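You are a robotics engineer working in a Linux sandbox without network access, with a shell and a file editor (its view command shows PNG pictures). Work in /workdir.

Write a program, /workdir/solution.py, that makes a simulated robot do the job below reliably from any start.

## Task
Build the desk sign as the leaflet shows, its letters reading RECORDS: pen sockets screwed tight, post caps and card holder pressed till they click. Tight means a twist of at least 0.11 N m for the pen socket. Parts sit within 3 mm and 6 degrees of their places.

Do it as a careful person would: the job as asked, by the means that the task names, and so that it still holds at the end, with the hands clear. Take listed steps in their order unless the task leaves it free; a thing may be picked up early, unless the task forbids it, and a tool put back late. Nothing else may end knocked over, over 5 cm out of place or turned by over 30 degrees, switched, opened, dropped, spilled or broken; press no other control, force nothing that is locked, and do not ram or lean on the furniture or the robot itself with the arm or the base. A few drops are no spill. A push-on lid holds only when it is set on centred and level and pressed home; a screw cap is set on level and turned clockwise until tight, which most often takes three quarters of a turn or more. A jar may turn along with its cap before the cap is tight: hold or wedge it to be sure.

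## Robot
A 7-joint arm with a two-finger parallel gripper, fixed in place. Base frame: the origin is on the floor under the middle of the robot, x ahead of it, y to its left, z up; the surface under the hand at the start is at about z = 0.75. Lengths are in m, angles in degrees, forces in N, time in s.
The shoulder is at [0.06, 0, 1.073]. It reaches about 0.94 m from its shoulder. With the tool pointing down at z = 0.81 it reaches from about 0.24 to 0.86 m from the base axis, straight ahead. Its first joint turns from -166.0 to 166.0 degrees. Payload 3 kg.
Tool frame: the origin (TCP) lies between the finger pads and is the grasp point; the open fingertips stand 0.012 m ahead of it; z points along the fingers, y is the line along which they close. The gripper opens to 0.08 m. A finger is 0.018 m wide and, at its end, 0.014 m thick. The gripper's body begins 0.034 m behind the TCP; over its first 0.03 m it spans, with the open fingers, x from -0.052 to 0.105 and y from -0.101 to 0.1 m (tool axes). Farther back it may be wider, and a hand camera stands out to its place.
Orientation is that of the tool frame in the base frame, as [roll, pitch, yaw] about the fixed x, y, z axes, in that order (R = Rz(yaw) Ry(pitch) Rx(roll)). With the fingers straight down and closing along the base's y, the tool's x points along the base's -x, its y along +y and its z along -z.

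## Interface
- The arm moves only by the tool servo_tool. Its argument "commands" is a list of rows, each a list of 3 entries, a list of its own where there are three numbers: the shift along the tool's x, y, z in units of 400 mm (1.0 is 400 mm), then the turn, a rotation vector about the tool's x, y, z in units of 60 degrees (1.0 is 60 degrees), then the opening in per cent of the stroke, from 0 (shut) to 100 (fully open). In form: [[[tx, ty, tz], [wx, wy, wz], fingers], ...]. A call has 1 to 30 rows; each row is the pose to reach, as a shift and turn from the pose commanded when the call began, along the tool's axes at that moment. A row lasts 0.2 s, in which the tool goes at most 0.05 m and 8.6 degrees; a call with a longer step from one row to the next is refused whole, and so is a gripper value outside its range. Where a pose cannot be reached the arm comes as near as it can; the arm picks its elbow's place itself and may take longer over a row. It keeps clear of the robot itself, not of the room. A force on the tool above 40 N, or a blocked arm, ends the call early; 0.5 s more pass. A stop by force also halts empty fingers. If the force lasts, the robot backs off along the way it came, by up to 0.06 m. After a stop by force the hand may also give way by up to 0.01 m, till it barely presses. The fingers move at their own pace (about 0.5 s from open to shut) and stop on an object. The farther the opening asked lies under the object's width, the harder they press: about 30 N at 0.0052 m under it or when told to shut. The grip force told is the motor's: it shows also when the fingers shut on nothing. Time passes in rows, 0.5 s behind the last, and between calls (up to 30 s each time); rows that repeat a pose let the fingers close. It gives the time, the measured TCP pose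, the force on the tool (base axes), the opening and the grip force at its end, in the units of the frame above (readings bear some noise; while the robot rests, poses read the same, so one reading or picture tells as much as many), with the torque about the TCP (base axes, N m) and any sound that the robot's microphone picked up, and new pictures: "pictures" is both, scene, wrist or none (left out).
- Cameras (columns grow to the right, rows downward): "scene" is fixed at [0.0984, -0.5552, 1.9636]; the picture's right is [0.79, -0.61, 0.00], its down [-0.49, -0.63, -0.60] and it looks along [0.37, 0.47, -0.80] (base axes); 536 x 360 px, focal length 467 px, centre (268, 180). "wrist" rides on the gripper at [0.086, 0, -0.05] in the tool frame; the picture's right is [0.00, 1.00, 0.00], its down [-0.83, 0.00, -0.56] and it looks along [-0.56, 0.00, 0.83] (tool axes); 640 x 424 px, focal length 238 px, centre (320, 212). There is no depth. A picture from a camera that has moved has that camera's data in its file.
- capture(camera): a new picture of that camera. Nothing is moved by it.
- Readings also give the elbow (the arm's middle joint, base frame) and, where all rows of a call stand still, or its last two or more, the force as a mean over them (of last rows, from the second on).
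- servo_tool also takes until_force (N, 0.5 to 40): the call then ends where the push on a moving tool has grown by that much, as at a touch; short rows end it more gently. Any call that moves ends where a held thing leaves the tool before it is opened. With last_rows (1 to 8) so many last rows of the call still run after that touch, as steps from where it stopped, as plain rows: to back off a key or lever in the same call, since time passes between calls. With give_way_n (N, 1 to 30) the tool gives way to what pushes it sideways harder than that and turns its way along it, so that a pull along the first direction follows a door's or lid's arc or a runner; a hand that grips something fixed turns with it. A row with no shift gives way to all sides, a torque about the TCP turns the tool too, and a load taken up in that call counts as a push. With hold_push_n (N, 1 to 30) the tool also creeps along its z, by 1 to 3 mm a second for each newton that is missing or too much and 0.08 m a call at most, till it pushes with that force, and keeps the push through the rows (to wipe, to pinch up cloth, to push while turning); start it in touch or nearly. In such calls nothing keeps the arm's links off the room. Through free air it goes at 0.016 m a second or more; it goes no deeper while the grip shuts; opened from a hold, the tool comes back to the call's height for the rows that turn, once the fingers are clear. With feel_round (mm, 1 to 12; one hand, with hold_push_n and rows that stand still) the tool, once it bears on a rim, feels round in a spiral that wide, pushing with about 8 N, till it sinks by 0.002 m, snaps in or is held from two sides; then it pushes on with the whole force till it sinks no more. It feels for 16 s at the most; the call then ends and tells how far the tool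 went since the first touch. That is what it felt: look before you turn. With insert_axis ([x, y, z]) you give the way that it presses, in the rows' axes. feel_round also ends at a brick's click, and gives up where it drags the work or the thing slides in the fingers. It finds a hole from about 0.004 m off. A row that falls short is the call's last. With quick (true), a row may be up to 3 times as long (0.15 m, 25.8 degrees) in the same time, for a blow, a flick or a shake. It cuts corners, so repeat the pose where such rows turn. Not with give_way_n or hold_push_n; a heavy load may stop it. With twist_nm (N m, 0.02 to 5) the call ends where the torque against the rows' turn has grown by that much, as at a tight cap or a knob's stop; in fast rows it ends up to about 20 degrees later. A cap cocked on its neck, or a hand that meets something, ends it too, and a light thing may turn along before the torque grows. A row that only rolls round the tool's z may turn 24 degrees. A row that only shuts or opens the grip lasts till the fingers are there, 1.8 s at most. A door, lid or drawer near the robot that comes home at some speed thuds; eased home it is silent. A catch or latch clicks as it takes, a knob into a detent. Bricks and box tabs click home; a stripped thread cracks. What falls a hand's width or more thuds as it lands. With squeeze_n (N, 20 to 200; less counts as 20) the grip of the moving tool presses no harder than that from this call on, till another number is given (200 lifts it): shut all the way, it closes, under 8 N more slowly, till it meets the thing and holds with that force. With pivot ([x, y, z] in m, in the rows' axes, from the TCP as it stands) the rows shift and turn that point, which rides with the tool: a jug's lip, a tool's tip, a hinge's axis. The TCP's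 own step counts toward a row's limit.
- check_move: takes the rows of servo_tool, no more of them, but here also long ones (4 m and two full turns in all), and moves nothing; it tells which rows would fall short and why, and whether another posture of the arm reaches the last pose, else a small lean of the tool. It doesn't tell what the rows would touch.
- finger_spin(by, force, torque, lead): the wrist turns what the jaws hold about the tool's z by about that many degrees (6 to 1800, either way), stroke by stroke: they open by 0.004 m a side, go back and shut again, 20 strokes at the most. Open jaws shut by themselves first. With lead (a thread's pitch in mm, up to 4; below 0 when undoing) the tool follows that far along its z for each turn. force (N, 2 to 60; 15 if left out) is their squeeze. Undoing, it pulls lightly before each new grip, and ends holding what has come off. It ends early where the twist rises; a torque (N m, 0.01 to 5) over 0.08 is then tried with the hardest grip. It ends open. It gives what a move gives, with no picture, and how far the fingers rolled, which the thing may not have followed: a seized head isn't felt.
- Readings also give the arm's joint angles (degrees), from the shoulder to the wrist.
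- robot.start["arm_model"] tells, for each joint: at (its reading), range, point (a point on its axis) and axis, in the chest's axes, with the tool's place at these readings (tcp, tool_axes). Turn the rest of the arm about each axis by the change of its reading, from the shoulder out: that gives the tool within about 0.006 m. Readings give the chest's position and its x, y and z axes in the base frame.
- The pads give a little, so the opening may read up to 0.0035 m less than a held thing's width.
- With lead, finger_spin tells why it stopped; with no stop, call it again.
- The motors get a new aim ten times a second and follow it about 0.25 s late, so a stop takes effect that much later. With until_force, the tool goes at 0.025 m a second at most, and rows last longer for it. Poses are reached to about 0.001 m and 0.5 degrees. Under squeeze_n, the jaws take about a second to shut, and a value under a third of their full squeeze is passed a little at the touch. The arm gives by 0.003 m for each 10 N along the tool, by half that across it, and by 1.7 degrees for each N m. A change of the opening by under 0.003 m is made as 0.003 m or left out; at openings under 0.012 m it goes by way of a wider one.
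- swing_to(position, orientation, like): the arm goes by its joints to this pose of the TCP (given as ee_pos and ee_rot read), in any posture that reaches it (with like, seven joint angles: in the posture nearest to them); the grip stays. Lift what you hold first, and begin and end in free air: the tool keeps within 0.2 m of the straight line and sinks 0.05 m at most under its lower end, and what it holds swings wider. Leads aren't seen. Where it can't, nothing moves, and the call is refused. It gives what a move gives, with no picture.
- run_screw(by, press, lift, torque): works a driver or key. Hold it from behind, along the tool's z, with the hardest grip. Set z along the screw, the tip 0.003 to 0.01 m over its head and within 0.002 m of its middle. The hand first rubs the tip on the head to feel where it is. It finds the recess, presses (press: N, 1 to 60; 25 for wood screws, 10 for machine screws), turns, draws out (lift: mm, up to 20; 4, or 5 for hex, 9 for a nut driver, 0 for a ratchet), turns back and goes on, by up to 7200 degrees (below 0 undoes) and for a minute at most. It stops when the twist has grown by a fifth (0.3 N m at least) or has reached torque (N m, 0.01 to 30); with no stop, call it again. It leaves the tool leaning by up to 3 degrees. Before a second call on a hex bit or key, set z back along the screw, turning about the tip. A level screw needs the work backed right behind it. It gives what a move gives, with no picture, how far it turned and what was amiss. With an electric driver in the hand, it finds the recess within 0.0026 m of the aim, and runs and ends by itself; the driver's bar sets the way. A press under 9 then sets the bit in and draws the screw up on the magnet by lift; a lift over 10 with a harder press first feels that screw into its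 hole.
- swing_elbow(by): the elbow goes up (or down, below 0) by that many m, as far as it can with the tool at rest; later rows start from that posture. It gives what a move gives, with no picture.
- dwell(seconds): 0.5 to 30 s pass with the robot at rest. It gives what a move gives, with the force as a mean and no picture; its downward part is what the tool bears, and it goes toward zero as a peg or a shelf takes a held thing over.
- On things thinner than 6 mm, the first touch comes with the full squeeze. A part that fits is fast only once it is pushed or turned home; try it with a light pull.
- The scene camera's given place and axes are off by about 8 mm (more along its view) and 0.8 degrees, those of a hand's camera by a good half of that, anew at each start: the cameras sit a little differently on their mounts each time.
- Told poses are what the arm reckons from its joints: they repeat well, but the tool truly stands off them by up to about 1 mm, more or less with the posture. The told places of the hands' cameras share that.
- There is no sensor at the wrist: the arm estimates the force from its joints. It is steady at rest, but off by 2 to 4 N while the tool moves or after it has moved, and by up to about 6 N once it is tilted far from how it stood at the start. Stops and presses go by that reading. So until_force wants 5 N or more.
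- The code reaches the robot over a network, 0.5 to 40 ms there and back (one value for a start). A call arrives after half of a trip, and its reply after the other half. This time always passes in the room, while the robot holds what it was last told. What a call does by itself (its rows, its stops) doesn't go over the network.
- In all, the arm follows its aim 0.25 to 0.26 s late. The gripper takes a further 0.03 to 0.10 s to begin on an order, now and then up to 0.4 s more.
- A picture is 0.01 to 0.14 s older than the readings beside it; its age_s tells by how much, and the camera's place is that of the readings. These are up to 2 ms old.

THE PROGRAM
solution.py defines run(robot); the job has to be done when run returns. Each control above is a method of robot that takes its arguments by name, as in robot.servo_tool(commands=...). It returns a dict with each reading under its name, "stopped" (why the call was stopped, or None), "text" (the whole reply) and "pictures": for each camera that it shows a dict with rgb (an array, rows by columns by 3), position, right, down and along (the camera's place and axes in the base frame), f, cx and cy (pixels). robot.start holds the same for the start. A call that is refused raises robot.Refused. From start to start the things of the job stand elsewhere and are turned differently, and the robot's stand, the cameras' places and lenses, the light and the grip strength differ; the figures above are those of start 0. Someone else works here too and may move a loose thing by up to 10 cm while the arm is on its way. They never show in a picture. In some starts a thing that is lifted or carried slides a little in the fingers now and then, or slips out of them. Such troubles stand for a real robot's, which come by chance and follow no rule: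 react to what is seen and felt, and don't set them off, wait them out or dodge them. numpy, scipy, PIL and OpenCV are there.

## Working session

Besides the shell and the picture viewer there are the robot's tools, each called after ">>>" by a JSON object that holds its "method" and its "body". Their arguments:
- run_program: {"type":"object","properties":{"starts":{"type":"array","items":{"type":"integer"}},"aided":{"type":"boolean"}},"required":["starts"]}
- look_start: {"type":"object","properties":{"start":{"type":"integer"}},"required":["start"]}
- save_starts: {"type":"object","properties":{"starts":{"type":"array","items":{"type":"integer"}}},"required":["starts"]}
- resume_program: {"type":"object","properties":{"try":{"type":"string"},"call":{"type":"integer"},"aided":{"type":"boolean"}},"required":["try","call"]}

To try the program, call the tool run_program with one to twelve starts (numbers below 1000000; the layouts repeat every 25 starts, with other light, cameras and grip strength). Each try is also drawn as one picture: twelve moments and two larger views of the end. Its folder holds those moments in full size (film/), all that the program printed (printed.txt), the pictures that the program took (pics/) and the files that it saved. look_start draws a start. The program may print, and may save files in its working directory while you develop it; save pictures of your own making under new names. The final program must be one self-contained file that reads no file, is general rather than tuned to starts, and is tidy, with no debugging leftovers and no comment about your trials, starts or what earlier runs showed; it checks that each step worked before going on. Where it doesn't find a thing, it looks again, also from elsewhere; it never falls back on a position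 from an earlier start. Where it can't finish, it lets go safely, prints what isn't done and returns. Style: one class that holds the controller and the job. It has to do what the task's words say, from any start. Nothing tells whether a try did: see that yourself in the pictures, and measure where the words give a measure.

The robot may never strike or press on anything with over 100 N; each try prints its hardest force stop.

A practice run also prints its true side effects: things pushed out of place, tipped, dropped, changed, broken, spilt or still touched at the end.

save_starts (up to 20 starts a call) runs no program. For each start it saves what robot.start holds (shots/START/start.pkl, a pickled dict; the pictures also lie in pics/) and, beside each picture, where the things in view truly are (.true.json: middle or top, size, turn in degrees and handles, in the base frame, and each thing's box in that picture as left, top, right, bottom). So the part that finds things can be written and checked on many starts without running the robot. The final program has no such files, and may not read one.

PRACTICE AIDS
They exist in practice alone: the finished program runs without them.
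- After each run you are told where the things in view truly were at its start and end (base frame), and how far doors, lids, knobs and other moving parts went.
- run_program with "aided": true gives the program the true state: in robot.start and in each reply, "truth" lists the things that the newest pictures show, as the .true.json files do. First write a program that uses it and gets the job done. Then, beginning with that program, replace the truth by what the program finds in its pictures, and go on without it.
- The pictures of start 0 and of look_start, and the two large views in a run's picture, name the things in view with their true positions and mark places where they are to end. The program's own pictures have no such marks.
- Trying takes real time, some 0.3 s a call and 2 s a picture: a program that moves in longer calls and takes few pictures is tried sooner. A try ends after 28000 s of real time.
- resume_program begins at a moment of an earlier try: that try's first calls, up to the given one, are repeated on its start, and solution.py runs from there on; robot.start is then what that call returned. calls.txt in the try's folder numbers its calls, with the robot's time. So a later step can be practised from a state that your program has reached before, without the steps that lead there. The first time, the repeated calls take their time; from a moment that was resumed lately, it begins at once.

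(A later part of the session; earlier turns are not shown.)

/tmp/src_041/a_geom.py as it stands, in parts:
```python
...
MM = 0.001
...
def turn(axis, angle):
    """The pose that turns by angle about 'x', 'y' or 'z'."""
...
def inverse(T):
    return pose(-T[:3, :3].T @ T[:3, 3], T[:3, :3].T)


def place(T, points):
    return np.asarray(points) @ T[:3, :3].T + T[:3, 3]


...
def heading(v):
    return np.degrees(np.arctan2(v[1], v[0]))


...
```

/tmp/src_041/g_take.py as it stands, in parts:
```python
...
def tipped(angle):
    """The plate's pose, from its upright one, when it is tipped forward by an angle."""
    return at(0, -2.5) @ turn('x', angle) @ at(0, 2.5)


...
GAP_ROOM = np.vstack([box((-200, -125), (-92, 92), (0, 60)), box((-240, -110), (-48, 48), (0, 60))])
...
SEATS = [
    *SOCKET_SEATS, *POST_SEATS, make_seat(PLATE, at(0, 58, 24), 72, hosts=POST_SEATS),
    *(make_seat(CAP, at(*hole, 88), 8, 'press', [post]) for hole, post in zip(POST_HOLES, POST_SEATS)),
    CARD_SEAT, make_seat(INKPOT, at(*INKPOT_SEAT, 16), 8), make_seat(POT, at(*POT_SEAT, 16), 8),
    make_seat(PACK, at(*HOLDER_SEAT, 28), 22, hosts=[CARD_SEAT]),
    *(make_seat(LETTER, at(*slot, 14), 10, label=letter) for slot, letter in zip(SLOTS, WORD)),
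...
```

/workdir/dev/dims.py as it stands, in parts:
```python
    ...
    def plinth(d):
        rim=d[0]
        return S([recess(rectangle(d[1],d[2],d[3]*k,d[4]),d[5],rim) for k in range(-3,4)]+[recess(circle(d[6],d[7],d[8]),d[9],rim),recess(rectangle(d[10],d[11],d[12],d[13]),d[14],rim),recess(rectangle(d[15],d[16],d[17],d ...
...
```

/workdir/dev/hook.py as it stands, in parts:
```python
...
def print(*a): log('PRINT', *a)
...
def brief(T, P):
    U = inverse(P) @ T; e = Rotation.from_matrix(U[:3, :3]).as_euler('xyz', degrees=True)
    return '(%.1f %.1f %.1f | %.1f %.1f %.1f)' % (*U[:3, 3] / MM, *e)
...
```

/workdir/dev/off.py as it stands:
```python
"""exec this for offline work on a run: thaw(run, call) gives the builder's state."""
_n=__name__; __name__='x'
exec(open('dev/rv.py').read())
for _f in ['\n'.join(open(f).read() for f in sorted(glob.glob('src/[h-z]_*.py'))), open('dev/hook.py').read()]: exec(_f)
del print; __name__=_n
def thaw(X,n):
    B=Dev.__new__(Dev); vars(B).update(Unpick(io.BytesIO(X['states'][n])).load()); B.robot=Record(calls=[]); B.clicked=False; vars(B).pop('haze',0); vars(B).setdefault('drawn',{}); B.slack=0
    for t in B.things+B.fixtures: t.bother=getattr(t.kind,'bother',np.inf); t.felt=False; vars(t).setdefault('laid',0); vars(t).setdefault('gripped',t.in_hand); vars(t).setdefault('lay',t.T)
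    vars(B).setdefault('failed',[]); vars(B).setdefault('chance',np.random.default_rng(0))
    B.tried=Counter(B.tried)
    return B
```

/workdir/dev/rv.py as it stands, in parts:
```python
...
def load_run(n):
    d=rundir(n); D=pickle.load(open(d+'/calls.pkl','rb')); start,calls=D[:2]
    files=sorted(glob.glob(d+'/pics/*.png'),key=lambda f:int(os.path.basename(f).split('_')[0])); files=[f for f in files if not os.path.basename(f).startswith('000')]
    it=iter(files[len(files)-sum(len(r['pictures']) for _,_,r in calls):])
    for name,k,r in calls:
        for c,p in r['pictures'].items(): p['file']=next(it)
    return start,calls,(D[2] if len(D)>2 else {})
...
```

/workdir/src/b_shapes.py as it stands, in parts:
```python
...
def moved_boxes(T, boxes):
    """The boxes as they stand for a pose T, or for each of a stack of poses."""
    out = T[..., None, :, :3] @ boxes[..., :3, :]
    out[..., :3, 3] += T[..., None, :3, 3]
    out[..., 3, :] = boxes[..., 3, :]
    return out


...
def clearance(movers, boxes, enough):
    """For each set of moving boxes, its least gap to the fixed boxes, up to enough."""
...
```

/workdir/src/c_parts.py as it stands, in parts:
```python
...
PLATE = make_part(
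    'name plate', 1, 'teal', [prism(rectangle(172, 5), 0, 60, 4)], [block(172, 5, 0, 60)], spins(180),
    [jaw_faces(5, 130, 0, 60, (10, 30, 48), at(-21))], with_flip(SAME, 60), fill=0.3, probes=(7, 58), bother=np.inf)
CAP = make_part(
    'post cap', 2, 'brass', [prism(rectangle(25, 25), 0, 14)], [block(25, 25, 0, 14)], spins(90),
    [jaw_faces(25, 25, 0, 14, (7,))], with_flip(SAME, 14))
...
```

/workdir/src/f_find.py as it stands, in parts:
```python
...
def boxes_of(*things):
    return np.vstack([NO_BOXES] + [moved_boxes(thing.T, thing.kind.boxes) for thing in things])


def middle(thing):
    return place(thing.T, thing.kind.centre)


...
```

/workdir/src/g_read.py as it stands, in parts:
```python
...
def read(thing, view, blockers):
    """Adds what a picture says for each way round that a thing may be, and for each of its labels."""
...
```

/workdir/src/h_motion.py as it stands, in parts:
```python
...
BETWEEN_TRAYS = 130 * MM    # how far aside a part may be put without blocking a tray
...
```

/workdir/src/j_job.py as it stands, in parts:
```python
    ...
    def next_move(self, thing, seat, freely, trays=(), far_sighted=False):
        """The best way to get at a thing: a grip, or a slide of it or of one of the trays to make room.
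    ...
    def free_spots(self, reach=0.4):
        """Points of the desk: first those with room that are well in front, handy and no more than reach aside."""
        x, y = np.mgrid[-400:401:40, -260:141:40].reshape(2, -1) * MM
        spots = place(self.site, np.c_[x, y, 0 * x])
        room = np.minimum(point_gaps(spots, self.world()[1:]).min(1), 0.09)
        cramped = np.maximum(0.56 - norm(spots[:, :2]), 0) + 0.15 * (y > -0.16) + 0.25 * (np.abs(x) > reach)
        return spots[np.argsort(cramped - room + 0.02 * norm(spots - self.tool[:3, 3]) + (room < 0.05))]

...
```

```bash
cd /workdir && cat src/h_motion.py
```

```text
# ---------------------------------------------------------------- the controller and the job

TOUR = [((0, -170), (0, -230)), ((-230, -130), (-200, -230)), ((-380, -90), (-400, -200)), ((-380, 80), (-410, 0)),
        ((-380, 170), (-390, 180)), ((-280, 170), (-280, 170)), ((-260, 50), (-230, -10)), ((260, 50), (230, -10)),
        ((280, 190), (270, 180)), ((380, 190), (380, 190)), ((380, 60), (410, 0)), ((380, -90), (400, -190)),
        ((230, -110), (200, -200))]     # seen from the plinth (mm): where the camera looks, and from where
SAG = 25 * MM               # how far a carried part may have slid down in the fingers unnoticed
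BETWEEN_TRAYS = 130 * MM    # how far aside a part may be put without blocking a tray


class Trouble(Exception):
    """A step did not go as it should."""


class SignBuilder:
    def __init__(self, robot):
        self.robot = robot
        self.arm = arm_model(robot.start)
        self.opening = WIDE                 # what the fingers were last told
        self.mount = np.eye(4)              # the camera's true pose, from its told one
        self.site = None                    # where the plinth stood at first
        self.plinth, self.trays = None, []
        self.drawn = {}                     # the trays that were drawn forward, with where they stood
        self.fixtures = []                  # plinth, trays and leaflet
        self.things = []                    # the parts, as far as they are found
        self.held = None
        self.seated = {}                    # by seat, the parts that are home
        self.tried = Counter()              # by seat, how often a part was brought to it
        self.fastened = set()               # the seats where a part was screwed tight or clicked
        self.lost = []                      # the parts that weren't where they seemed to be
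        self.failed = []                    # the poses of the hand in which it failed to take a part
        self.last = None                    # the part that was handled last
        self.slack = 0.0                    # how much of the margin round things is given up in a tight place
        self.clicked = False
        self.chance = np.random.default_rng(0)
        self.gains = np.ones(3)             # what makes the camera's colours true
        self.note(robot.start)

    # ------------------------------------------------------------ moving

    def note(self, reply):
        self.reply, self.gap = reply, reply['finger_gap']
        self.joints = np.array(reply['joint angles'])
        self.clicked |= any(sound in str(reply.get('heard')) for sound in ('click', 'snap'))
        self.tool = pose(reply['ee_pos'], Rotation.from_euler('xyz', reply['ee_rot'], degrees=True).as_matrix())
        if self.held:
            self.held.T = self.tool @ self.held.in_hand

    def send(self, poses, **options):
        """One call that takes the hand through the poses; gives why it stopped early, if so."""
        steps = inverse(self.tool) @ np.array(poses)
        turns = Rotation.from_matrix(steps[:, :3, :3]).as_rotvec(degrees=True)
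        rows = [[(step[:3, 3] / 0.4).tolist(), (angle / 60).tolist(), float(100 * self.opening / WIDE)]
                for step, angle in zip(steps, turns)]
        self.note(self.robot.servo_tool(commands=rows, **options))
        if self.held and self.gap < max(self.held.width - 4.5 * MM, 1 * MM):
            thing, self.held = self.held, None
            self.forget(thing)
            raise Trouble(f'the {thing.kind.name} slipped out')
        return self.reply['stopped']

    def settle(self, goal, within, tries=2):
        """Takes up what the hand is off its goal."""
        for _ in range(tries):
            if not same_pose(goal, self.tool, within / MM, within / MM / 2):
                self.send([*waypoints(self.tool, goal), goal])

    def follow_path(self, path):
        for k in range(0, len(path), 22):
            some = path[k:k + 22]
            if self.send([*some, some[-1]]):
                raise Trouble(f"the arm was {self.reply['stopped']}")
            if norm((some[-1] - self.tool)[:3, 3]) > 15 * MM:
                raise Trouble('the arm fell short')

    def creep(self, goal, force=7, stride=1.5 * MM, **options):
        """Goes slowly to the goal; tells whether it met something on the way."""
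        path = waypoints(self.tool, goal, stride=stride, swing=1.0)
        return any(self.send(path[k:k + 30], until_force=force, **options) for k in range(0, len(path), 30))

    def ease_off(self):
        """Takes back the push with which the hand bears down."""
        if self.reply['ft_force'][2] > 4:
            self.send([shifted(self.tool, 0.45 * MM * self.reply['ft_force'][2] * UP)] * 2)

    def rise(self, by, stride=0.02):
        self.ease_off()
        self.follow_path(waypoints(self.tool, shifted(self.tool, by * UP), stride=stride))

    def blockers(self, *left_out):
        """The boxes of everything that stands on the desk or is in the hand."""
        things = [thing for thing in self.fixtures + self.things if thing not in left_out]
        return np.vstack([moved_boxes(self.site, SURROUNDINGS[1:]), boxes_of(*things)])

    def world(self, *left_out):
        """The boxes that the hand has to keep clear of: also under the caps, and where a lost part was."""
        eaves = [moved_boxes(thing.T, block(25, 25, -64, 0)) for thing in self.seated.values() if thing.kind is CAP]
        ghosts = [thing for kind in filter(self.missing, PARTS)
                  for thing in [thing for thing in self.lost if thing.kind is kind][-self.missing(kind):]]
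        boxes = np.vstack([self.blockers(self.held, *left_out), boxes_of(*ghosts), *eaves])
        boxes[:, 3, :3] = np.maximum(boxes[:, 3, :3] - self.slack, 2.5 * MM)
        return np.vstack([moved_boxes(self.site, SURROUNDINGS[:1]), boxes])

    def haze(self, less=0):
        """The layer over the desk in which parts that aren't found may stand."""
        height = max([70] + [kind.size[2] / MM + 30 for kind in filter(self.missing, PARTS)])
        return block(3000, 3000, 0, height - less, self.site)

    def load_boxes(self):
        return moved_boxes(self.held.in_hand, self.held.kind.boxes) if self.held else NO_BOXES

    def movers(self):
        """The boxes of the hand and of what it holds, in the tool's frame."""
        return np.vstack([HAND_BODY, finger_boxes(max(self.gap, self.opening)), self.load_boxes()])

    def crossings(self, goal):
        """The stops on the ways to a goal: level ones from low to high, then ones that draw a stretched arm in."""
        ends = (self.tool, goal)
        for height in max(goal[2, 3], self.tool[2, 3]) + np.array([0, 1, 2, 3, 4, 5, 6, 8, 10, 13, 16, 20]) * 0.015:
            a, b = (shifted(T, (height - T[2, 3]) * UP) for T in ends)
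            yield [a, b]
            yield [a, *(hand(T[:3, 3], yaw_and_lean(T)[0]) for T in (a, b)), b]
        for lifts, height in itertools.product(itertools.product((0.09, 0.04, 0), repeat=2), (0.2, 0.3)):
            a, b = (shifted(T, lift * UP) for T, lift in zip(ends, lifts))
            drawn_in = [T[:2, 3] * min(0.7 / norm(T[:2, 3]), 1) for T in ends]
            yield [a, *(hand([*p, DESK + height], yaw_and_lean(T)[0]) for p, T in zip(drawn_in, ends)), b]

    def route(self, goal):
        """The first way up and across that is clear and within the joints' range; it ends over the goal."""
        world, movers, haze, sagged = self.world(), self.movers(), NO_BOXES, NO_BOXES
        if norm((goal - self.tool)[:2, 3]) > 0.12:
            haze, sagged = self.haze(), moved_boxes(pose(-SAG * self.tool[2, :3]), self.load_boxes())

        def is_clear(p, q, main, long_way):
            own, others = (np.vstack([movers, sagged]), np.vstack([world, haze])) if main else (movers, world)
            swept = moved_boxes(waypoints(p, q, long_way and main, 0.015), own)
            return clearance(swept, others, 8 * MM).min() >= 8 * MM

        for stops, long_way in itertools.product(self.crossings(goal), (False, True)):
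            legs = [(p, q, 2 * k == len(stops)) for k, (p, q) in enumerate(zip([self.tool, *stops], stops))]
            if all(is_clear(*leg, long_way) for leg in legs[1:]):
                path = [T for p, q, main in legs if not np.allclose(p, q, atol=1e-4)
                        for T in waypoints(p, q, long_way and main)]
                whole = np.array([*path, *waypoints(stops[-1], goal)])
                trail, miss = follow(self.arm, [self.joints], whole[:, None], 7)
                room = joint_room(self.arm, np.vstack([self.joints, trail[:, 0]]))
                if (miss < 0.003 and room.min() >= min(0, room[0] - 0.5)
                        and arm_clearance(self.arm, trail[:, 0], world).min() > 0):
                    return path
        return None

    def raise_elbow(self):
        """Brings the elbow back up where it has drifted aside."""
        upright = postures(self.arm, [self.tool])[0]
        sunk = forward(self.arm, upright)[2][0, 3, 2] - forward(self.arm, self.joints[None])[2][0, 3, 2]
        if sunk > 0.015:
            self.note(self.robot.swing_elbow(by=float(sunk)))

    def regroup(self):
        """Takes the hand to the front of the desk, and the arm into its usual posture if it has turned over."""
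        if abs(self.joints[2]) > 90:
            shoulder = self.arm.points[0]
            high = hand(shoulder + 0.53 * unit((self.tool[:3, 3] - shoulder) * [1, 1, 0]), yaw_and_lean(self.tool)[0])
            self.follow_path(self.route(high) or [])
            if norm((high - self.tool)[:2, 3]) < 15 * MM:
                self.note(self.robot.swing_to(position=self.reply['ee_pos'], orientation=self.reply['ee_rot'],
                                              like=postures(self.arm, [self.tool])[0][0].tolist()))
        self.follow_path(self.route(self.site @ hand((0, -0.2, 0.25), 90)) or [])
        self.raise_elbow()

    def travel(self, goal, within=2 * MM):
        path = self.route(goal)
        if path is None:
            self.regroup()
            path = self.route(goal)
        if path is None:
            raise Trouble('the arm has no clear way there')
        if norm((goal - self.tool)[:2, 3]) > 0.05 or norm(turn_between(self.tool, goal)) > 20:
            self.follow_path(path)
            self.raise_elbow()
            path = []
        over = path[-1] if path else self.tool
        self.follow_path(path + list(waypoints(over, goal)) * bool(norm((goal - over)[:3, 3]) > 1 * MM))
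        self.settle(goal, within)

    def strains(self, tools, opening, world, others, *room):
        """What each pose of the hand costs: in the world and for the joints, then by each of the others."""
        costs = np.zeros((1 + len(others), len(tools)))
        costs[0], opening = tightness(tools, opening, world, *room), np.broadcast_to(opening, len(tools))
        free = np.flatnonzero(np.isfinite(costs[0]))
        if len(free):
            rough = (tools[free, :3] * [20, 20, 20, 100]).round().reshape(len(free), -1)
            _, some, like = np.unique(rough + 0.0, axis=0, return_index=True, return_inverse=True)
            q, spare = postures(self.arm, tools[free[some]])
            above = follow(self.arm, q, [shifted(tools[free[some]], 0.05 * k * UP) for k in (1, 2)])[0][-1]
            spare = np.minimum(spare, joint_room(self.arm, above))
            costs[0, free] += np.where(spare > 4, 2 * np.maximum(1 - spare / 20, 0) ** 2, np.inf)[like.ravel()]
            for cost, boxes in zip(costs, [world, *others]):
                cost[free] += np.where(arm_clearance(self.arm, q, boxes) > 8 * MM, 0, np.inf)[like.ravel()]
            for cost, boxes in zip(costs[1:], others):
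                cost[free] += tightness(tools[free], opening[free], boxes, *room)
        return costs

    def strain(self, tools, opening, world, *room):
        return self.strains(tools, opening, world, [], *room)[0]

    # ------------------------------------------------------------ looking

    def snap(self):
        view = make_view(self.robot.capture(camera='wrist')['pictures']['wrist'], self.tool, self.gap)
        view.T, view.gains = view.told @ self.mount, self.gains
        return view

    def look_at(self, point, eye, yaw=None, tilt=-15):
        """A picture of the point from the eye, or from as near to it as the hand gets."""
        inward = unit((self.arm.points[0] - eye) * [1, 1, 0])
        moves = np.array([back * inward + up * UP for back in (0, 0.03, 0.06, 0.1, 0.15)
                          for up in (0, 0.025, 0.05, 0.08, 0.12)])
        now = yaw_and_lean(self.tool)[0] if yaw is None else yaw
        angles = np.array(list(itertools.product(range(-180, 180, 15), range(-30, 31, 15))))
        tools = np.tile([hand((0, 0, 0), now + a, b) for a, b in angles], (len(moves), 1, 1, 1))
        tools[..., :3, 3] = eye + moves[:, None] - (tools @ CAMERA)[..., :3, 3]
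        sight = unit(np.einsum('mi,maij->maj', point - eye - moves, (tools @ CAMERA)[..., :3, :3]))
        cost = (norm(moves)[:, None] / 0.03 + (norm(sight - unit(np.array([0, -0.15, 1]))) / 0.4) ** 4
                + np.abs(angles[:, 0]) / (120 if yaw is None else 30) + np.abs(angles[:, 1] - tilt) / 30)
        world = self.world()
        cost += 5 * np.array([hidden(eye + move, point[None], world, -2 * MM) for move in moves])
        order = np.argsort(cost.ravel())[:1500]
        tools, cost = tools.reshape(-1, 4, 4)[order], cost.ravel()[order]
        world = np.vstack([world, self.haze(40)])
        best = (np.inf, None)
        for k in range(0, len(cost), 50):
            if cost[k] < best[0]:
                total = cost[k:k + 50] + self.strain(tools[k:k + 50], WIDE, world, 20 * MM, 10 * MM)
                best = min(best, (total.min(), k + total.argmin()), key=lambda pair: pair[0])
        if best[1] is None:
            raise Trouble('the hand cannot get a look there')
        if not self.held:
            self.opening = WIDE
        self.travel(tools[best[1]], 6 * MM)
        return self.snap()

    def look_near(self, frame, point, eye, **how):
        """As look_at, with the places in mm in some frame."""
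        return self.look_at(place(frame, np.array(point) * MM), place(frame, np.array(eye) * MM), **how)
```

```bash
cd /workdir && cat > /tmp/q3.py <<'E'
exec(open('dev/off.py').read())
start,calls,X=load_run('043_start164')
B=thaw(X,285)
print('site',B.site[:3,3].round(3),heading(B.site[:3,0]))
for t in B.things+B.trays: print(getattr(t.kind,'name','tray'),brief(t.T,B.site))
cap=min([t for t in B.things if t.kind is CAP],key=lambda t:place(inverse(B.site),middle(t))[1])
B.held=cap
sp=B.free_spots(BETWEEN_TRAYS)
print((place(inverse(B.site),sp[:40])[:,:2]/MM).round().tolist())
B.held=None
plate=[t for t in B.things if t.kind is PLATE][0]
flat = turn('z', heading(plate.T[:3, 0])) @ tipped(90)
room = moved_boxes(B.plinth.T[None], GAP_ROOM)
print([brief(o.T,B.site) for o in B.things if o not in (plate,*B.seated.values()) and clearance(room,boxes_of(o),MM)[0]<0])
m=B.next_move(plate,SEATS[4],True,B.trays); print(m.cost,getattr(m,'by',None),[brief(o.T,B.site) for o in m.in_the_way],[getattr(t.kind,'name','tray') for t in getattr(m,'things',[])])
E
OMP_NUM_THREADS=1 python /tmp/q3.py 2>&1 | tail -30; grep -n "PRINT\|STEP" runs/043_start162/log.txt | tail -40; grep -n "PRINT" runs/043_start159/log.txt runs/043_start158/log.txt runs/043_start161/log.txt
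```

```text
site [0.636 0.01  0.75 ] -89.74742286723176
letter (-324.1 -4.2 8.0 | 0.0 -0.0 -0.1)
card pack (261.0 98.5 18.0 | -0.0 0.0 -0.0)
letter (-264.3 -4.3 8.0 | 0.0 -0.0 -0.2)
letter (-294.5 -69.3 8.0 | 0.0 -0.0 0.2)
post (93.7 57.7 8.0 | 0.0 -0.0 180.0)
letter (-354.2 -69.4 8.0 | 0.0 -0.0 -0.4)
red pen (425.9 98.0 18.0 | 0.0 -1.5 -0.1)
post (-85.3 57.9 8.0 | -0.0 0.0 -0.0)
letter (-414.0 -69.5 8.0 | 0.0 -0.0 -0.5)
blue pen (365.4 97.9 18.0 | 0.0 -1.5 -0.1)
letter (119.9 -139.1 0.0 | -0.0 -0.0 150.1)
post cap (-431.2 8.9 14.0 | 0.0 0.0 147.0)
letter (-409.3 159.2 -0.0 | -0.0 0.0 -106.2)
post cap (-400.4 -219.4 0.0 | -0.0 -0.0 120.1)
pen socket (134.2 -6.3 24.0 | -0.0 0.0 -0.0)
inkpot (282.8 -70.2 14.0 | -0.0 0.0 152.1)
clip pot (285.8 -6.4 14.0 | -0.0 -0.0 89.7)
card holder (220.3 8.3 14.0 | 0.0 -0.0 177.7)
pen socket (80.2 -6.2 24.0 | -0.0 0.0 -0.0)
name plate (-136.5 87.8 2.5 | 90.0 0.0 177.3)
tray (-324.3 16.0 -0.0 | 0.0 -0.0 0.0)
tray (325.2 13.6 -0.0 | 0.0 0.0 -0.1)
[[-120.0, -180.0], [-80.0, -180.0], [-40.0, -180.0], [-0.0, -180.0], [40.0, -180.0], [-120.0, -220.0], [-80.0, -220.0], [-40.0, -220.0], [40.0, -220.0], [-0.0, -220.0], [80.0, -220.0], [120.0, -220.0], [-120.0, -260.0], [120.0, -260.0], [-80.0, -260.0], [80.0, -260.0], [-40.0, -260.0], [40.0, -260.0], [-0.0, -260.0], [-120.0, -140.0], [-80.0, -140.0], [40.0, -140.0], [-40.0, -140.0], [-0.0, -140.0], [400.0, -220.0], [-400.0, -220.0], [-360.0, -220.0], [-400.0, -260.0], [360.0, -220.0], [360.0, -180.0], [400.0, -260.0], [400.0, -180.0], [-320.0, -180.0], [-360.0, -180.0], [-400.0, -180.0], [320.0, -180.0], [-320.0, -220.0], [-280.0, -180.0], [320.0, -220.0], [-360.0, -260.0]]
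[]
24.856922327864105 [-1.19998834e-01 -5.28994598e-04  5.04072315e-07] ['(-400.4 -219.4 0.0 | -0.0 -0.0 120.1)'] ['tray', 'letter', 'letter', 'letter', 'letter', 'letter', 'post cap']
237:STEP #418 7 card holder  
259:STEP #457 8 inkpot  
266:PRINT DROP inkpot
267:STEP #478 8 inkpot  
289:STEP #516 9 clip pot  
304:STEP #534 10 card pack  
311:PRINT DROP card pack
312:STEP #546 10 card pack  
333:STEP #573 11 letter R
348:STEP #594 12 letter E
355:PRINT the letter slipped out
356:STEP #604 12 letter E
376:STEP #631 13 letter C
393:STEP #652 14 letter O
408:STEP #671 15 letter R
423:STEP #689 16 letter D
439:STEP #709 17 letter S
462:STEP #741 18 red pen  
470:PRINT DROP red pen
471:STEP #754 18 red pen  
488:STEP #785 18 red pen  
529:PRINT the red pen does not go in
535:STEP #835 18 red pen  
566:PRINT the red pen does not go in
572:STEP #877 18 red pen  
603:PRINT the red pen does not go in
609:STEP #920 18 red pen  
635:PRINT the red pen does not go in
641:STEP #960 18 red pen  
667:PRINT the red pen does not go in
673:STEP #1001 18 red pen  
704:PRINT the red pen does not go in
710:STEP #1043 18 red pen  
718:PRINT the red pen slipped out
719:STEP #1054 18 red pen  
747:STEP #1088 18 red pen  
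766:STEP #1111 19 blue pen  
784:STEP #1133 19 blue pen  
803:STEP #1154 19 blue pen  
838:PRINT the sign is built
runs/043_start159/log.txt:73:PRINT DROP pen socket
runs/043_start159/log.txt:127:PRINT DROP post
runs/043_start159/log.txt:170:PRINT the post is not where it was
runs/043_start159/log.txt:206:PRINT DROP post
runs/043_start159/log.txt:295:PRINT the name plate does not go in
runs/043_start159/log.txt:339:PRINT the name plate does not go in
runs/043_start159/log.txt:383:PRINT the name plate does not go in
runs/043_start159/log.txt:427:PRINT the name plate does not go in
runs/043_start159/log.txt:471:PRINT the name plate does not go in
runs/043_start159/log.txt:515:PRINT the name plate does not go in
runs/043_start159/log.txt:559:PRINT the name plate does not go in
runs/043_start159/log.txt:603:PRINT the name plate does not go in
runs/043_start159/log.txt:647:PRINT the name plate does not go in
runs/043_start159/log.txt:691:PRINT the name plate does not go in
runs/043_start159/log.txt:735:PRINT the name plate does not go in
runs/043_start159/log.txt:779:PRINT the name plate does not go in
runs/043_start159/log.txt:823:PRINT the name plate does not go in
runs/043_start159/log.txt:867:PRINT the name plate does not go in
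runs/043_start159/log.txt:911:PRINT the name plate does not go in
runs/043_start159/log.txt:920:PRINT DROP post cap
runs/043_start159/log.txt:983:PRINT DROP inkpot
runs/043_start159/log.txt:1031:PRINT DROP clip pot
runs/043_start159/log.txt:1091:PRINT DROP letter
runs/043_start159/log.txt:1170:PRINT no letter reads R
runs/043_start159/log.txt:1186:PRINT no letter reads R
runs/043_start159/log.txt:1391:PRINT not done: name plate
runs/043_start158/log.txt:32:PRINT DROP pen socket
runs/043_start158/log.txt:90:PRINT DROP pen socket
runs/043_start158/log.txt:143:PRINT DROP post
runs/043_start158/log.txt:158:PRINT the post slipped out
runs/043_start158/log.txt:288:PRINT DROP card holder
runs/043_start158/log.txt:314:PRINT DROP inkpot
runs/043_start158/log.txt:367:PRINT DROP card pack
runs/043_start158/log.txt:381:PRINT the card pack is not where it was
runs/043_start158/log.txt:398:PRINT the card pack slipped out
runs/043_start158/log.txt:566:PRINT DROP red pen
runs/043_start158/log.txt:598:PRINT the red pen does not go in
runs/043_start158/log.txt:740:PRINT the sign is built
runs/043_start161/log.txt:6:PRINT the pen socket is not where it was
runs/043_start161/log.txt:119:PRINT the pen socket does not go in
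runs/043_start161/log.txt:152:PRINT DROP post
runs/043_start161/log.txt:181:PRINT DROP post
runs/043_start161/log.txt:210:PRINT DROP name plate
runs/043_start161/log.txt:255:PRINT the post cap slipped out
runs/043_start161/log.txt:316:PRINT DROP clip pot
runs/043_start161/log.txt:348:PRINT DROP card pack
runs/043_start161/log.txt:458:PRINT DROP letter
runs/043_start161/log.txt:482:PRINT the letter slipped out
runs/043_start161/log.txt:507:PRINT the letter slipped out
runs/043_start161/log.txt:551:PRINT the letter slipped out
runs/043_start161/log.txt:614:PRINT DROP red pen
runs/043_start161/log.txt:623:PRINT no red pen is to be seen
runs/043_start161/log.txt:634:PRINT there is no room to take the red pen
runs/043_start161/log.txt:642:PRINT there is no room to take the red pen
runs/043_start161/log.txt:650:PRINT there is no room to take the red pen
runs/043_start161/log.txt:659:PRINT DROP blue pen
runs/043_start161/log.txt:770:PRINT not done: red pen
```

```bash
cd /workdir && sed -n 470,572p runs/043_start162/log.txt | grep -v "follow" | cut -c1-230; echo; sed -n 566,640p runs/043_start158/log.txt | grep -v follow | cut -c1-230
```

```text
PRINT DROP red pen
STEP #754 18 red pen  
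  FORGET #766 blue pen (357.7 -77.8 17.0 | 0.5 -1.3 4.0)
  FOUND #766 blue pen 0.66 (358.7 -80.4 17.3 | -6.0 -0.0 3.9)
  FOUND #766 red pen 0.72 (384.6 -25.7 4.9 | 90.0 -0.0 135.0)
  SEEK #766 red pen 1 -> 0
  TAKE #766 red pen None (384.6 -25.7 4.9 | 90.0 -0.0 135.0) tool (429.9 21.0 18.0 | -178.5 6.8 -170.5) open 36 cost 33.8 rough cpu 120
   refit #770 red pen 0.64 (385.0 -25.6 4.9 | 90.0 -0.0 135.1) [0.4 0.2 -0.0 | -0.0 0.0 0.1] [0. 0.]
     #772 servo_ until_for=9 z 17.3 F [-2.7, 0.4, -0.4] gap 43.8  
   refit #773 red pen 0.71 (384.7 -25.4 4.9 | 90.0 -0.0 135.0) [-0.3 0.1 0.0 | 0.0 -0.0 -0.0] [0. 0.]
     #779 servo_ until_for=9 z 31.6 F [-0.9, -0.2, 0.3] gap 9.2  
   hold #780 0.42 [-1.7 -0.7 -1.9 | 0.2 3.6 1.1]
     #781 servo_ until_for=9 z 21.2 F [1.5, -0.7, -0.2] gap 9.2  
     #782 servo_ until_for=6 z 18.5 F [0.1, -1.8, -0.9] gap 9.2 row 9: touch 
   refit #785 red pen 0.59 (-407.6 -265.9 4.9 | 90.0 -0.0 134.0) [-0.3 -0.3 0.0 | 0.0 -0.0 -0.7] [0. 0.]
STEP #785 18 red pen  
  TAKE #785 red pen None (-407.6 -265.9 4.9 | 90.0 -0.0 134.0) tool (-339.2 -199.8 16.5 | -180.0 15.0 44.0) open 16 cost 19.1 home cpu 139
   refit #790 red pen 0.60 (-409.5 -266.6 4.9 | 90.0 -0.0 133.4) [-1.4 -1.2 -0.0 | -0.0 0.0 -0.6] [0. 0.]
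     #792 servo_ until_for=9 z 16.3 F [-0.4, 0.1, -1.0] gap 24.2  
   refit #793 red pen 0.69 (-416.3 -272.8 4.9 | 90.0 -0.0 133.1) [-6.5 -6.5 0.0 | 0.0 -0.0 -0.4] [0. 0.]
  OVER #796
     #799 servo_ until_for=9 z 181.8 F [-0.2, 1.0, -1.1] gap 9.2  
   hold #800 0.69 [1.4 0.1 2.5 | 0.1 -3.5 0.2]
   refit #800 pen socket 0.62 (79.4 -8.3 24.0 | 0.0 -0.0 0.8) [0.3 -0.5 -0.0 | 0.0 -0.0 -0.0] [ 0.6 -4.3]
   seat [0.3 -0.5 -0.0 | 0.0 0.0 0.0]
     #801 servo_ until_for=9 z 179.5 F [-1.4, 0.8, 0.3] gap 9.2  
   hold #802 0.73 [-0.1 -0.3 0.3 | 0.1 0.1 0.4]
   refit #802 pen socket 0.71 (77.1 -7.6 24.0 | 0.0 -0.0 -0.0) [-1.1 0.4 0.0 | 0.0 0.0 0.0] [ 1.  -4.7]
   seat [-0.8 -0.1 0.0 | 0.0 0.0 0.0]
     #803 servo_ until_for=9 z 180.6 F [-1.1, 0.7, -1.1] gap 9.2  
   hold #804 0.67 [0.1 0.2 -0.1 | -0.0 -0.0 -0.2]
   refit #804 pen socket 0.71 (77.0 -7.3 24.0 | 0.0 -0.0 0.1) [-0.0 0.2 0.0 | 0.0 0.0 -0.0] [ 1.4 -5. ]
   seat [-0.8 0.1 0.0 | 0.0 0.0 0.0]
     #807 servo_ until_for=7 z 125.5 F [-1.0, -0.8, -0.1] gap 9.4  
  OVER #808
     #809 servo_ until_for=9 z 179.5 F [-0.6, 2.4, 1.7] gap 9.4  
   hold #811 0.72 [0.2 0.0 0.5 | 0.1 1.4 0.3]
   refit #811 pen socket 0.56 (76.8 -7.6 24.0 | 0.0 -0.0 -0.1) [0.2 -0.2 -0.0 | 0.0 0.0 -0.0] [ 1.8 -5.6]
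   seat [-0.6 -0.1 0.0 | 0.0 0.0 0.0]
     #812 servo_ until_for=9 z 180.5 F [0.7, -1.6, 0.0] gap 9.4  
   hold #813 0.64 [-0.1 -0.1 -0.0 | 0.0 -0.1 0.1]
   refit #813 pen socket 0.59 (76.9 -7.6 24.0 | 0.0 -0.0 -0.8) [0.7 -0.5 -0.0 | 0.0 -0.0 -0.0] [ 2.2 -5.8]
   seat [0.1 -0.6 -0.0 | 0.0 0.0 0.0]
     #816 servo_ until_for=7 z 126.4 F [-0.1, -0.6, 0.1] gap 9.4  
  OVER #817
     #818 servo_ until_for=9 z 180.3 F [-1.1, 1.1, 0.5] gap 9.4  
   hold #819 0.64 [-0.0 -0.2 0.4 | 0.1 0.9 0.5]
   refit #819 pen socket 0.62 (77.0 -7.5 24.0 | 0.0 -0.0 -0.5) [-0.4 0.1 0.0 | 0.0 -0.0 -0.0] [ 2.7 -5.8]
   seat [-0.2 -0.5 -0.0 | 0.0 0.0 0.0]
     #822 servo_ until_for=7 z 126.8 F [-0.6, -0.6, 0.2] gap 9.4  
PRINT the red pen does not go in
     #828 servo_ until_for=9 z 36.3 F [-0.4, 0.1, 0.2] gap 9.4  
   hold #830 0.72 [0.3 0.8 -0.1 | -0.2 1.2 -0.6]
     #831 servo_ until_for=9 z 26.1 F [0.1, 0.8, -1.2] gap 9.4  
     #832 servo_ until_for=6 z 16.9 F [0.1, 1.1, -0.7] gap 9.2 row 18: touch 
   refit #835 red pen 0.68 (-406.2 -264.7 4.9 | 90.0 -0.0 135.1) [0.7 2.1 0.0 | 0.0 -0.0 0.3] [0. 0.]
STEP #835 18 red pen  
  TAKE #835 red pen None (-406.2 -264.7 4.9 | 90.0 -0.0 135.1) tool (-339.0 -197.4 16.5 | -180.0 15.0 45.1) open 16 cost 19.1 home cpu 158
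   refit #837 red pen 0.64 (-406.0 -264.5 4.9 | 90.0 -0.0 135.2) [0.0 0.3 0.0 | 0.0 -0.0 0.1] [0. 0.]
     #839 servo_ until_for=9 z 16.8 F [0.0, 0.9, -0.4] gap 24.4  
   refit #840 red pen 0.68 (-407.5 -265.7 4.9 | 90.0 -0.0 135.0) [-1.4 -1.4 0.0 | 0.0 -0.0 -0.2] [0. 0.]
  OVER #843
     #846 servo_ until_for=9 z 182.3 F [-2.2, 1.1, 0.8] gap 9.2  
   hold #847 0.83 [2.3 0.3 1.0 | -0.0 -2.9 -0.2]
   refit #847 pen socket 0.58 (76.8 -7.2 24.0 | 0.0 -0.0 -0.9) [0.5 0.1 -0.0 | 0.0 -0.0 -0.0] [ 3.2 -5.8]
   seat [0.3 -0.4 -0.0 | 0.0 0.0 0.0]
     #848 servo_ until_for=9 z 179.2 F [-1.3, 2.2, 0.8] gap 9.2  
   hold #849 0.63 [-0.1 -0.3 0.3 | 0.1 0.2 0.3]
   refit #849 pen socket 0.59 (76.8 -7.5 24.0 | 0.0 -0.0 -0.6) [-0.6 -0.1 0.0 | 0.0 0.0 -0.0] [ 3.6 -6.1]
   seat [-0.4 -0.5 -0.0 | 0.0 0.0 0.0]
     #852 servo_ until_for=7 z 125.5 F [-0.1, 1.4, 0.4] gap 9.2  
  OVER #853
     #854 servo_ until_for=9 z 178.9 F [0.0, 1.7, -0.9] gap 9.2  
   hold #855 0.56 [-0.1 -0.1 -0.0 | 0.0 -0.1 0.2]
   refit #855 pen socket 0.67 (76.7 -7.5 24.0 | 0.0 -0.0 -0.1) [-0.4 0.5 0.0 | 0.0 0.0 -0.0] [ 4.1 -6.4]
   seat [-0.7 -0.0 0.0 | 0.0 0.0 0.0]
     #857 servo_ until_for=7 z 126.3 F [0.8, -0.1, 0.8] gap 9.2  
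  OVER #858
     #859 servo_ until_for=9 z 179.1 F [-2.3, 1.5, 0.6] gap 9.2  
   hold #860 0.67 [-0.0 -0.2 0.4 | 0.1 0.8 0.5]
   refit #860 pen socket 0.56 (77.0 -7.9 24.0 | 0.0 -0.0 -0.3) [0.2 -0.3 -0.0 | 0.0 -0.0 -0.0] [ 4.5 -6.8]
   seat [-0.6 -0.3 0.0 | 0.0 0.0 0.0]
     #863 servo_ until_for=7 z 126.1 F [-0.9, 1.5, 1.4] gap 9.2  
PRINT the red pen does not go in
     #869 servo_ until_for=9 z 34.5 F [-0.8, -0.5, -0.3] gap 9.2  
   hold #872 0.73 [0.1 0.5 -0.3 | -0.1 0.3 -0.3]
     #873 servo_ until_for=9 z 26.1 F [-2.6, 1.4, -0.6] gap 9.2  
     #874 servo_ until_for=6 z 16.3 F [-0.8, 1.0, -1.0] gap 9.2 row 19: touch 
   refit #877 red pen 0.64 (-404.6 -267.0 4.9 | 90.0 -0.0 135.7) [1.5 0.2 0.0 | 0.0 -0.0 1.0] [0. 0.]
STEP #877 18 red pen  

PRINT DROP red pen
STEP #944 18 red pen  
  FOUND #953 red pen 0.72 (164.6 27.5 5.0 | 90.0 -0.0 135.7)
  SEEK #953 red pen 1 -> 0
  TAKE #953 red pen None (164.6 27.5 5.0 | 90.0 -0.0 135.7) tool (212.9 77.0 16.5 | -180.0 15.0 45.7) open 16 cost 19.8 home cpu 115
   refit #957 red pen 0.57 (158.4 21.7 5.0 | 90.0 -0.0 135.5) [-6.0 -6.0 -0.0 | -0.0 0.0 -0.3] [0. 0.]
     #959 servo_ until_for=9 z 15.7 F [0.7, -0.8, -1.0] gap 23.7  
   refit #960 red pen 0.39 (157.1 20.2 5.0 | 90.0 -0.0 135.4) [-1.3 -1.6 -0.0 | -0.0 0.0 -0.1] [0. 0.]
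  OVER #963
     #967 servo_ until_for=9 z 155.1 F [0.4, 4.0, 1.7] gap 9.2  
   hold #968 0.52 [-0.3 0.1 -1.3 | 0.0 0.3 0.1]
   refit #968 pen socket 0.62 (78.4 -9.7 24.0 | 0.0 0.0 -0.6) [0.0 0.0 0.0 | 0.0 0.0 0.0] [ 1.9 -2.9]
   seat [0.0 -0.0 0.0 | 0.0 0.0 0.0]
     #970 servo_ until_for=7 z 101.1 F [-0.8, 2.7, 1.6] gap 9.2  
  OVER #971
     #972 servo_ until_for=9 z 154.6 F [0.2, 1.9, 1.3] gap 9.2  
   hold #973 0.46 [-0.4 -0.0 -1.5 | -0.1 1.4 -0.3]
   refit #973 pen socket 0.62 (78.2 -9.8 24.0 | 0.0 0.0 -0.7) [0.0 0.0 0.0 | 0.0 0.0 0.0] [ 1.9 -2.9]
   seat [0.0 -0.0 0.0 | 0.0 0.0 0.0]
     #976 servo_ until_for=7 z 101.5 F [0.3, 0.9, 0.5] gap 9.2  
  OVER #977
     #978 servo_ until_for=9 z 154.7 F [-0.7, 3.2, 0.9] gap 9.2  
   hold #979 0.56 [-0.1 0.1 -0.4 | -0.0 0.5 -0.1]
   refit #979 pen socket 0.62 (78.3 -9.8 24.0 | 0.0 0.0 -0.7) [0.0 0.0 0.0 | 0.0 0.0 0.0] [ 1.9 -2.9]
   seat [0.0 -0.0 0.0 | 0.0 0.0 0.0]
     #982 servo_ until_for=7 z 101.7 F [-2.7, 0.2, 1.0] gap 9.2  
PRINT the red pen does not go in
     #987 servo_ until_for=9 z 44.5 F [0.9, -0.4, 0.2] gap 9.2  
   hold #988 0.57 [-0.2 0.0 -0.9 | 0.0 -0.2 0.0]
     #989 servo_ until_for=9 z 36.7 F [1.2, -0.2, -0.4] gap 9.2  
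     #990 servo_ until_for=6 z 21.4 F [-1.3, -0.6, 0.9] gap 9.2 row 26: touch 
   refit #993 red pen 0.72 (453.1 -274.6 4.9 | 90.0 0.0 -105.6) [-10.4 2.4 -0.0 | -0.0 -0.0 -0.2] [0. 0.]
STEP #993 18 red pen  
  TAKE #993 red pen None (453.1 -274.6 4.9 | 90.0 0.0 -105.6) tool (389.6 -256.8 16.9 | -180.0 -0.0 -15.6) open 16 cost 26.6 aside cpu 130
   refit #997 red pen 0.78 (452.3 -274.2 4.9 | 90.0 0.0 -105.7) [-0.8 0.6 -0.0 | -0.0 -0.0 -0.1] [0. 0.]
     #999 servo_ until_for=9 z 17.2 F [-0.3, 0.6, -0.7] gap 24.2  
   refit #1000 red pen 0.75 (452.7 -274.2 4.9 | 90.0 0.0 -105.6) [0.4 -0.1 -0.0 | -0.0 -0.0 0.1] [0. 0.]
     #1005 servo_ until_for=9 z 31.2 F [-1.1, -0.6, -0.8] gap 9.2  
   hold #1006 0.69 [0.0 -0.1 0.7 | -0.0 1.2 -0.1]
     #1007 servo_ until_for=9 z 23.9 F [-1.6, -0.2, -0.5] gap 9.2  
     #1008 servo_ until_for=6 z 17.0 F [-0.1, 0.7, 1.1] gap 9.2 row 15: touch 
   refit #1011 red pen 0.66 (342.9 -292.0 4.9 | 90.0 -0.0 119.5) [0.1 0.2 -0.0 | -0.0 0.0 -0.1] [0. 0.]
STEP #1011 18 red pen  
  TAKE #1011 red pen None (342.9 -292.0 4.9 | 90.0 -0.0 119.5) tool (425.7 -245.2 16.5 | 180.0 -15.0 -150.5) open 16 cost 19.1 home cpu 145
   refit #1013 red pen 0.71 (342.6 -292.1 4.9 | 90.0 -0.0 119.6) [-0.3 -0.0 0.0 | 0.0 -0.0 0.1] [0. 0.]
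     #1015 servo_ until_for=9 z 17.0 F [-0.4, 0.6, -0.1] gap 24.2  
   refit #1016 red pen 0.72 (342.8 -292.0 4.9 | 90.0 -0.0 119.5) [0.2 -0.0 0.0 | 0.0 -0.0 -0.1] [0. 0.]
  OVER #1018
     #1022 servo_ until_for=9 z 181.3 F [-1.0, 2.1, -1.1] gap 9.2  
   hold #1023 0.71 [1.2 -0.1 -0.8 | -0.0 -2.4 0.2]
   refit #1023 pen socket 0.62 (77.9 -8.7 24.0 | 0.0 0.0 -0.5) [0.0 0.0 0.0 | 0.0 0.0 0.0] [ 1.9 -2.9]
   seat [0.0 -0.0 0.0 | 0.0 0.0 0.0]
     #1026 servo_ until_for=7 z 135.7 F [-1.9, 1.0, -0.6] gap 9.2 row 28: touch 
   inserted #1026 [0.5 0.4 1.1 | 0.3 -0.0 -0.1]
   refit #1029 red pen 0.72 (79.0 -6.7 38.0 | 3.1 -2.3 -0.7) [-1.1 -0.8 -0.1 | 3.0 -2.4 -0.0] [0. 0.]
   misfit 0.64
   LEAN #1033 red pen [-2.7 -2.9]
   misfit 1.03
STEP #1033 18 red pen  
   misfit 1.03
  TAKE #1033 red pen None (78.4 -8.3 38.1 | 2.9 -2.7 -0.8) tool (73.4 -13.5 141.8 | -179.9 -4.0 44.3) open 16 cost 0.7 home cpu 147
   refit #1035 red pen 0.61 (78.2 -9.1 38.1 | 2.8 -2.7 -0.8) [-0.2 -0.7 0.0 | -0.1 -0.0 -0.0] [0. 0.]
     #1037 servo_ until_for=9 z 142.3 F [-1.3, -0.3, -0.3] gap 24.3  
   refit #1038 red pen 0.79 (79.1 -7.6 38.1 | 3.8 -3.5 -0.8) [-0.0 0.4 -0.1 | 1.0 -0.8 0.0] [0. 0.]
  OVER #1042
     #1045 servo_ until_for=9 z 190.3 F [0.1, 0.9, 0.5] gap 9.7  
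   hold #1047 0.90 [0.2 -0.1 0.1 | -0.0 -0.2 -0.0]
```

```bash
cd /workdir && python dev/rv.py 043_start162 half=80 size=420 cols=3 dots=1 785 790 793 800 837 840 && cp v/a.png v/b.png && python dev/rv.py 043_start158 half=80 size=420 cols=3 dots=1 957 960 968 993 1013 1023
```

```text
(no output)
```

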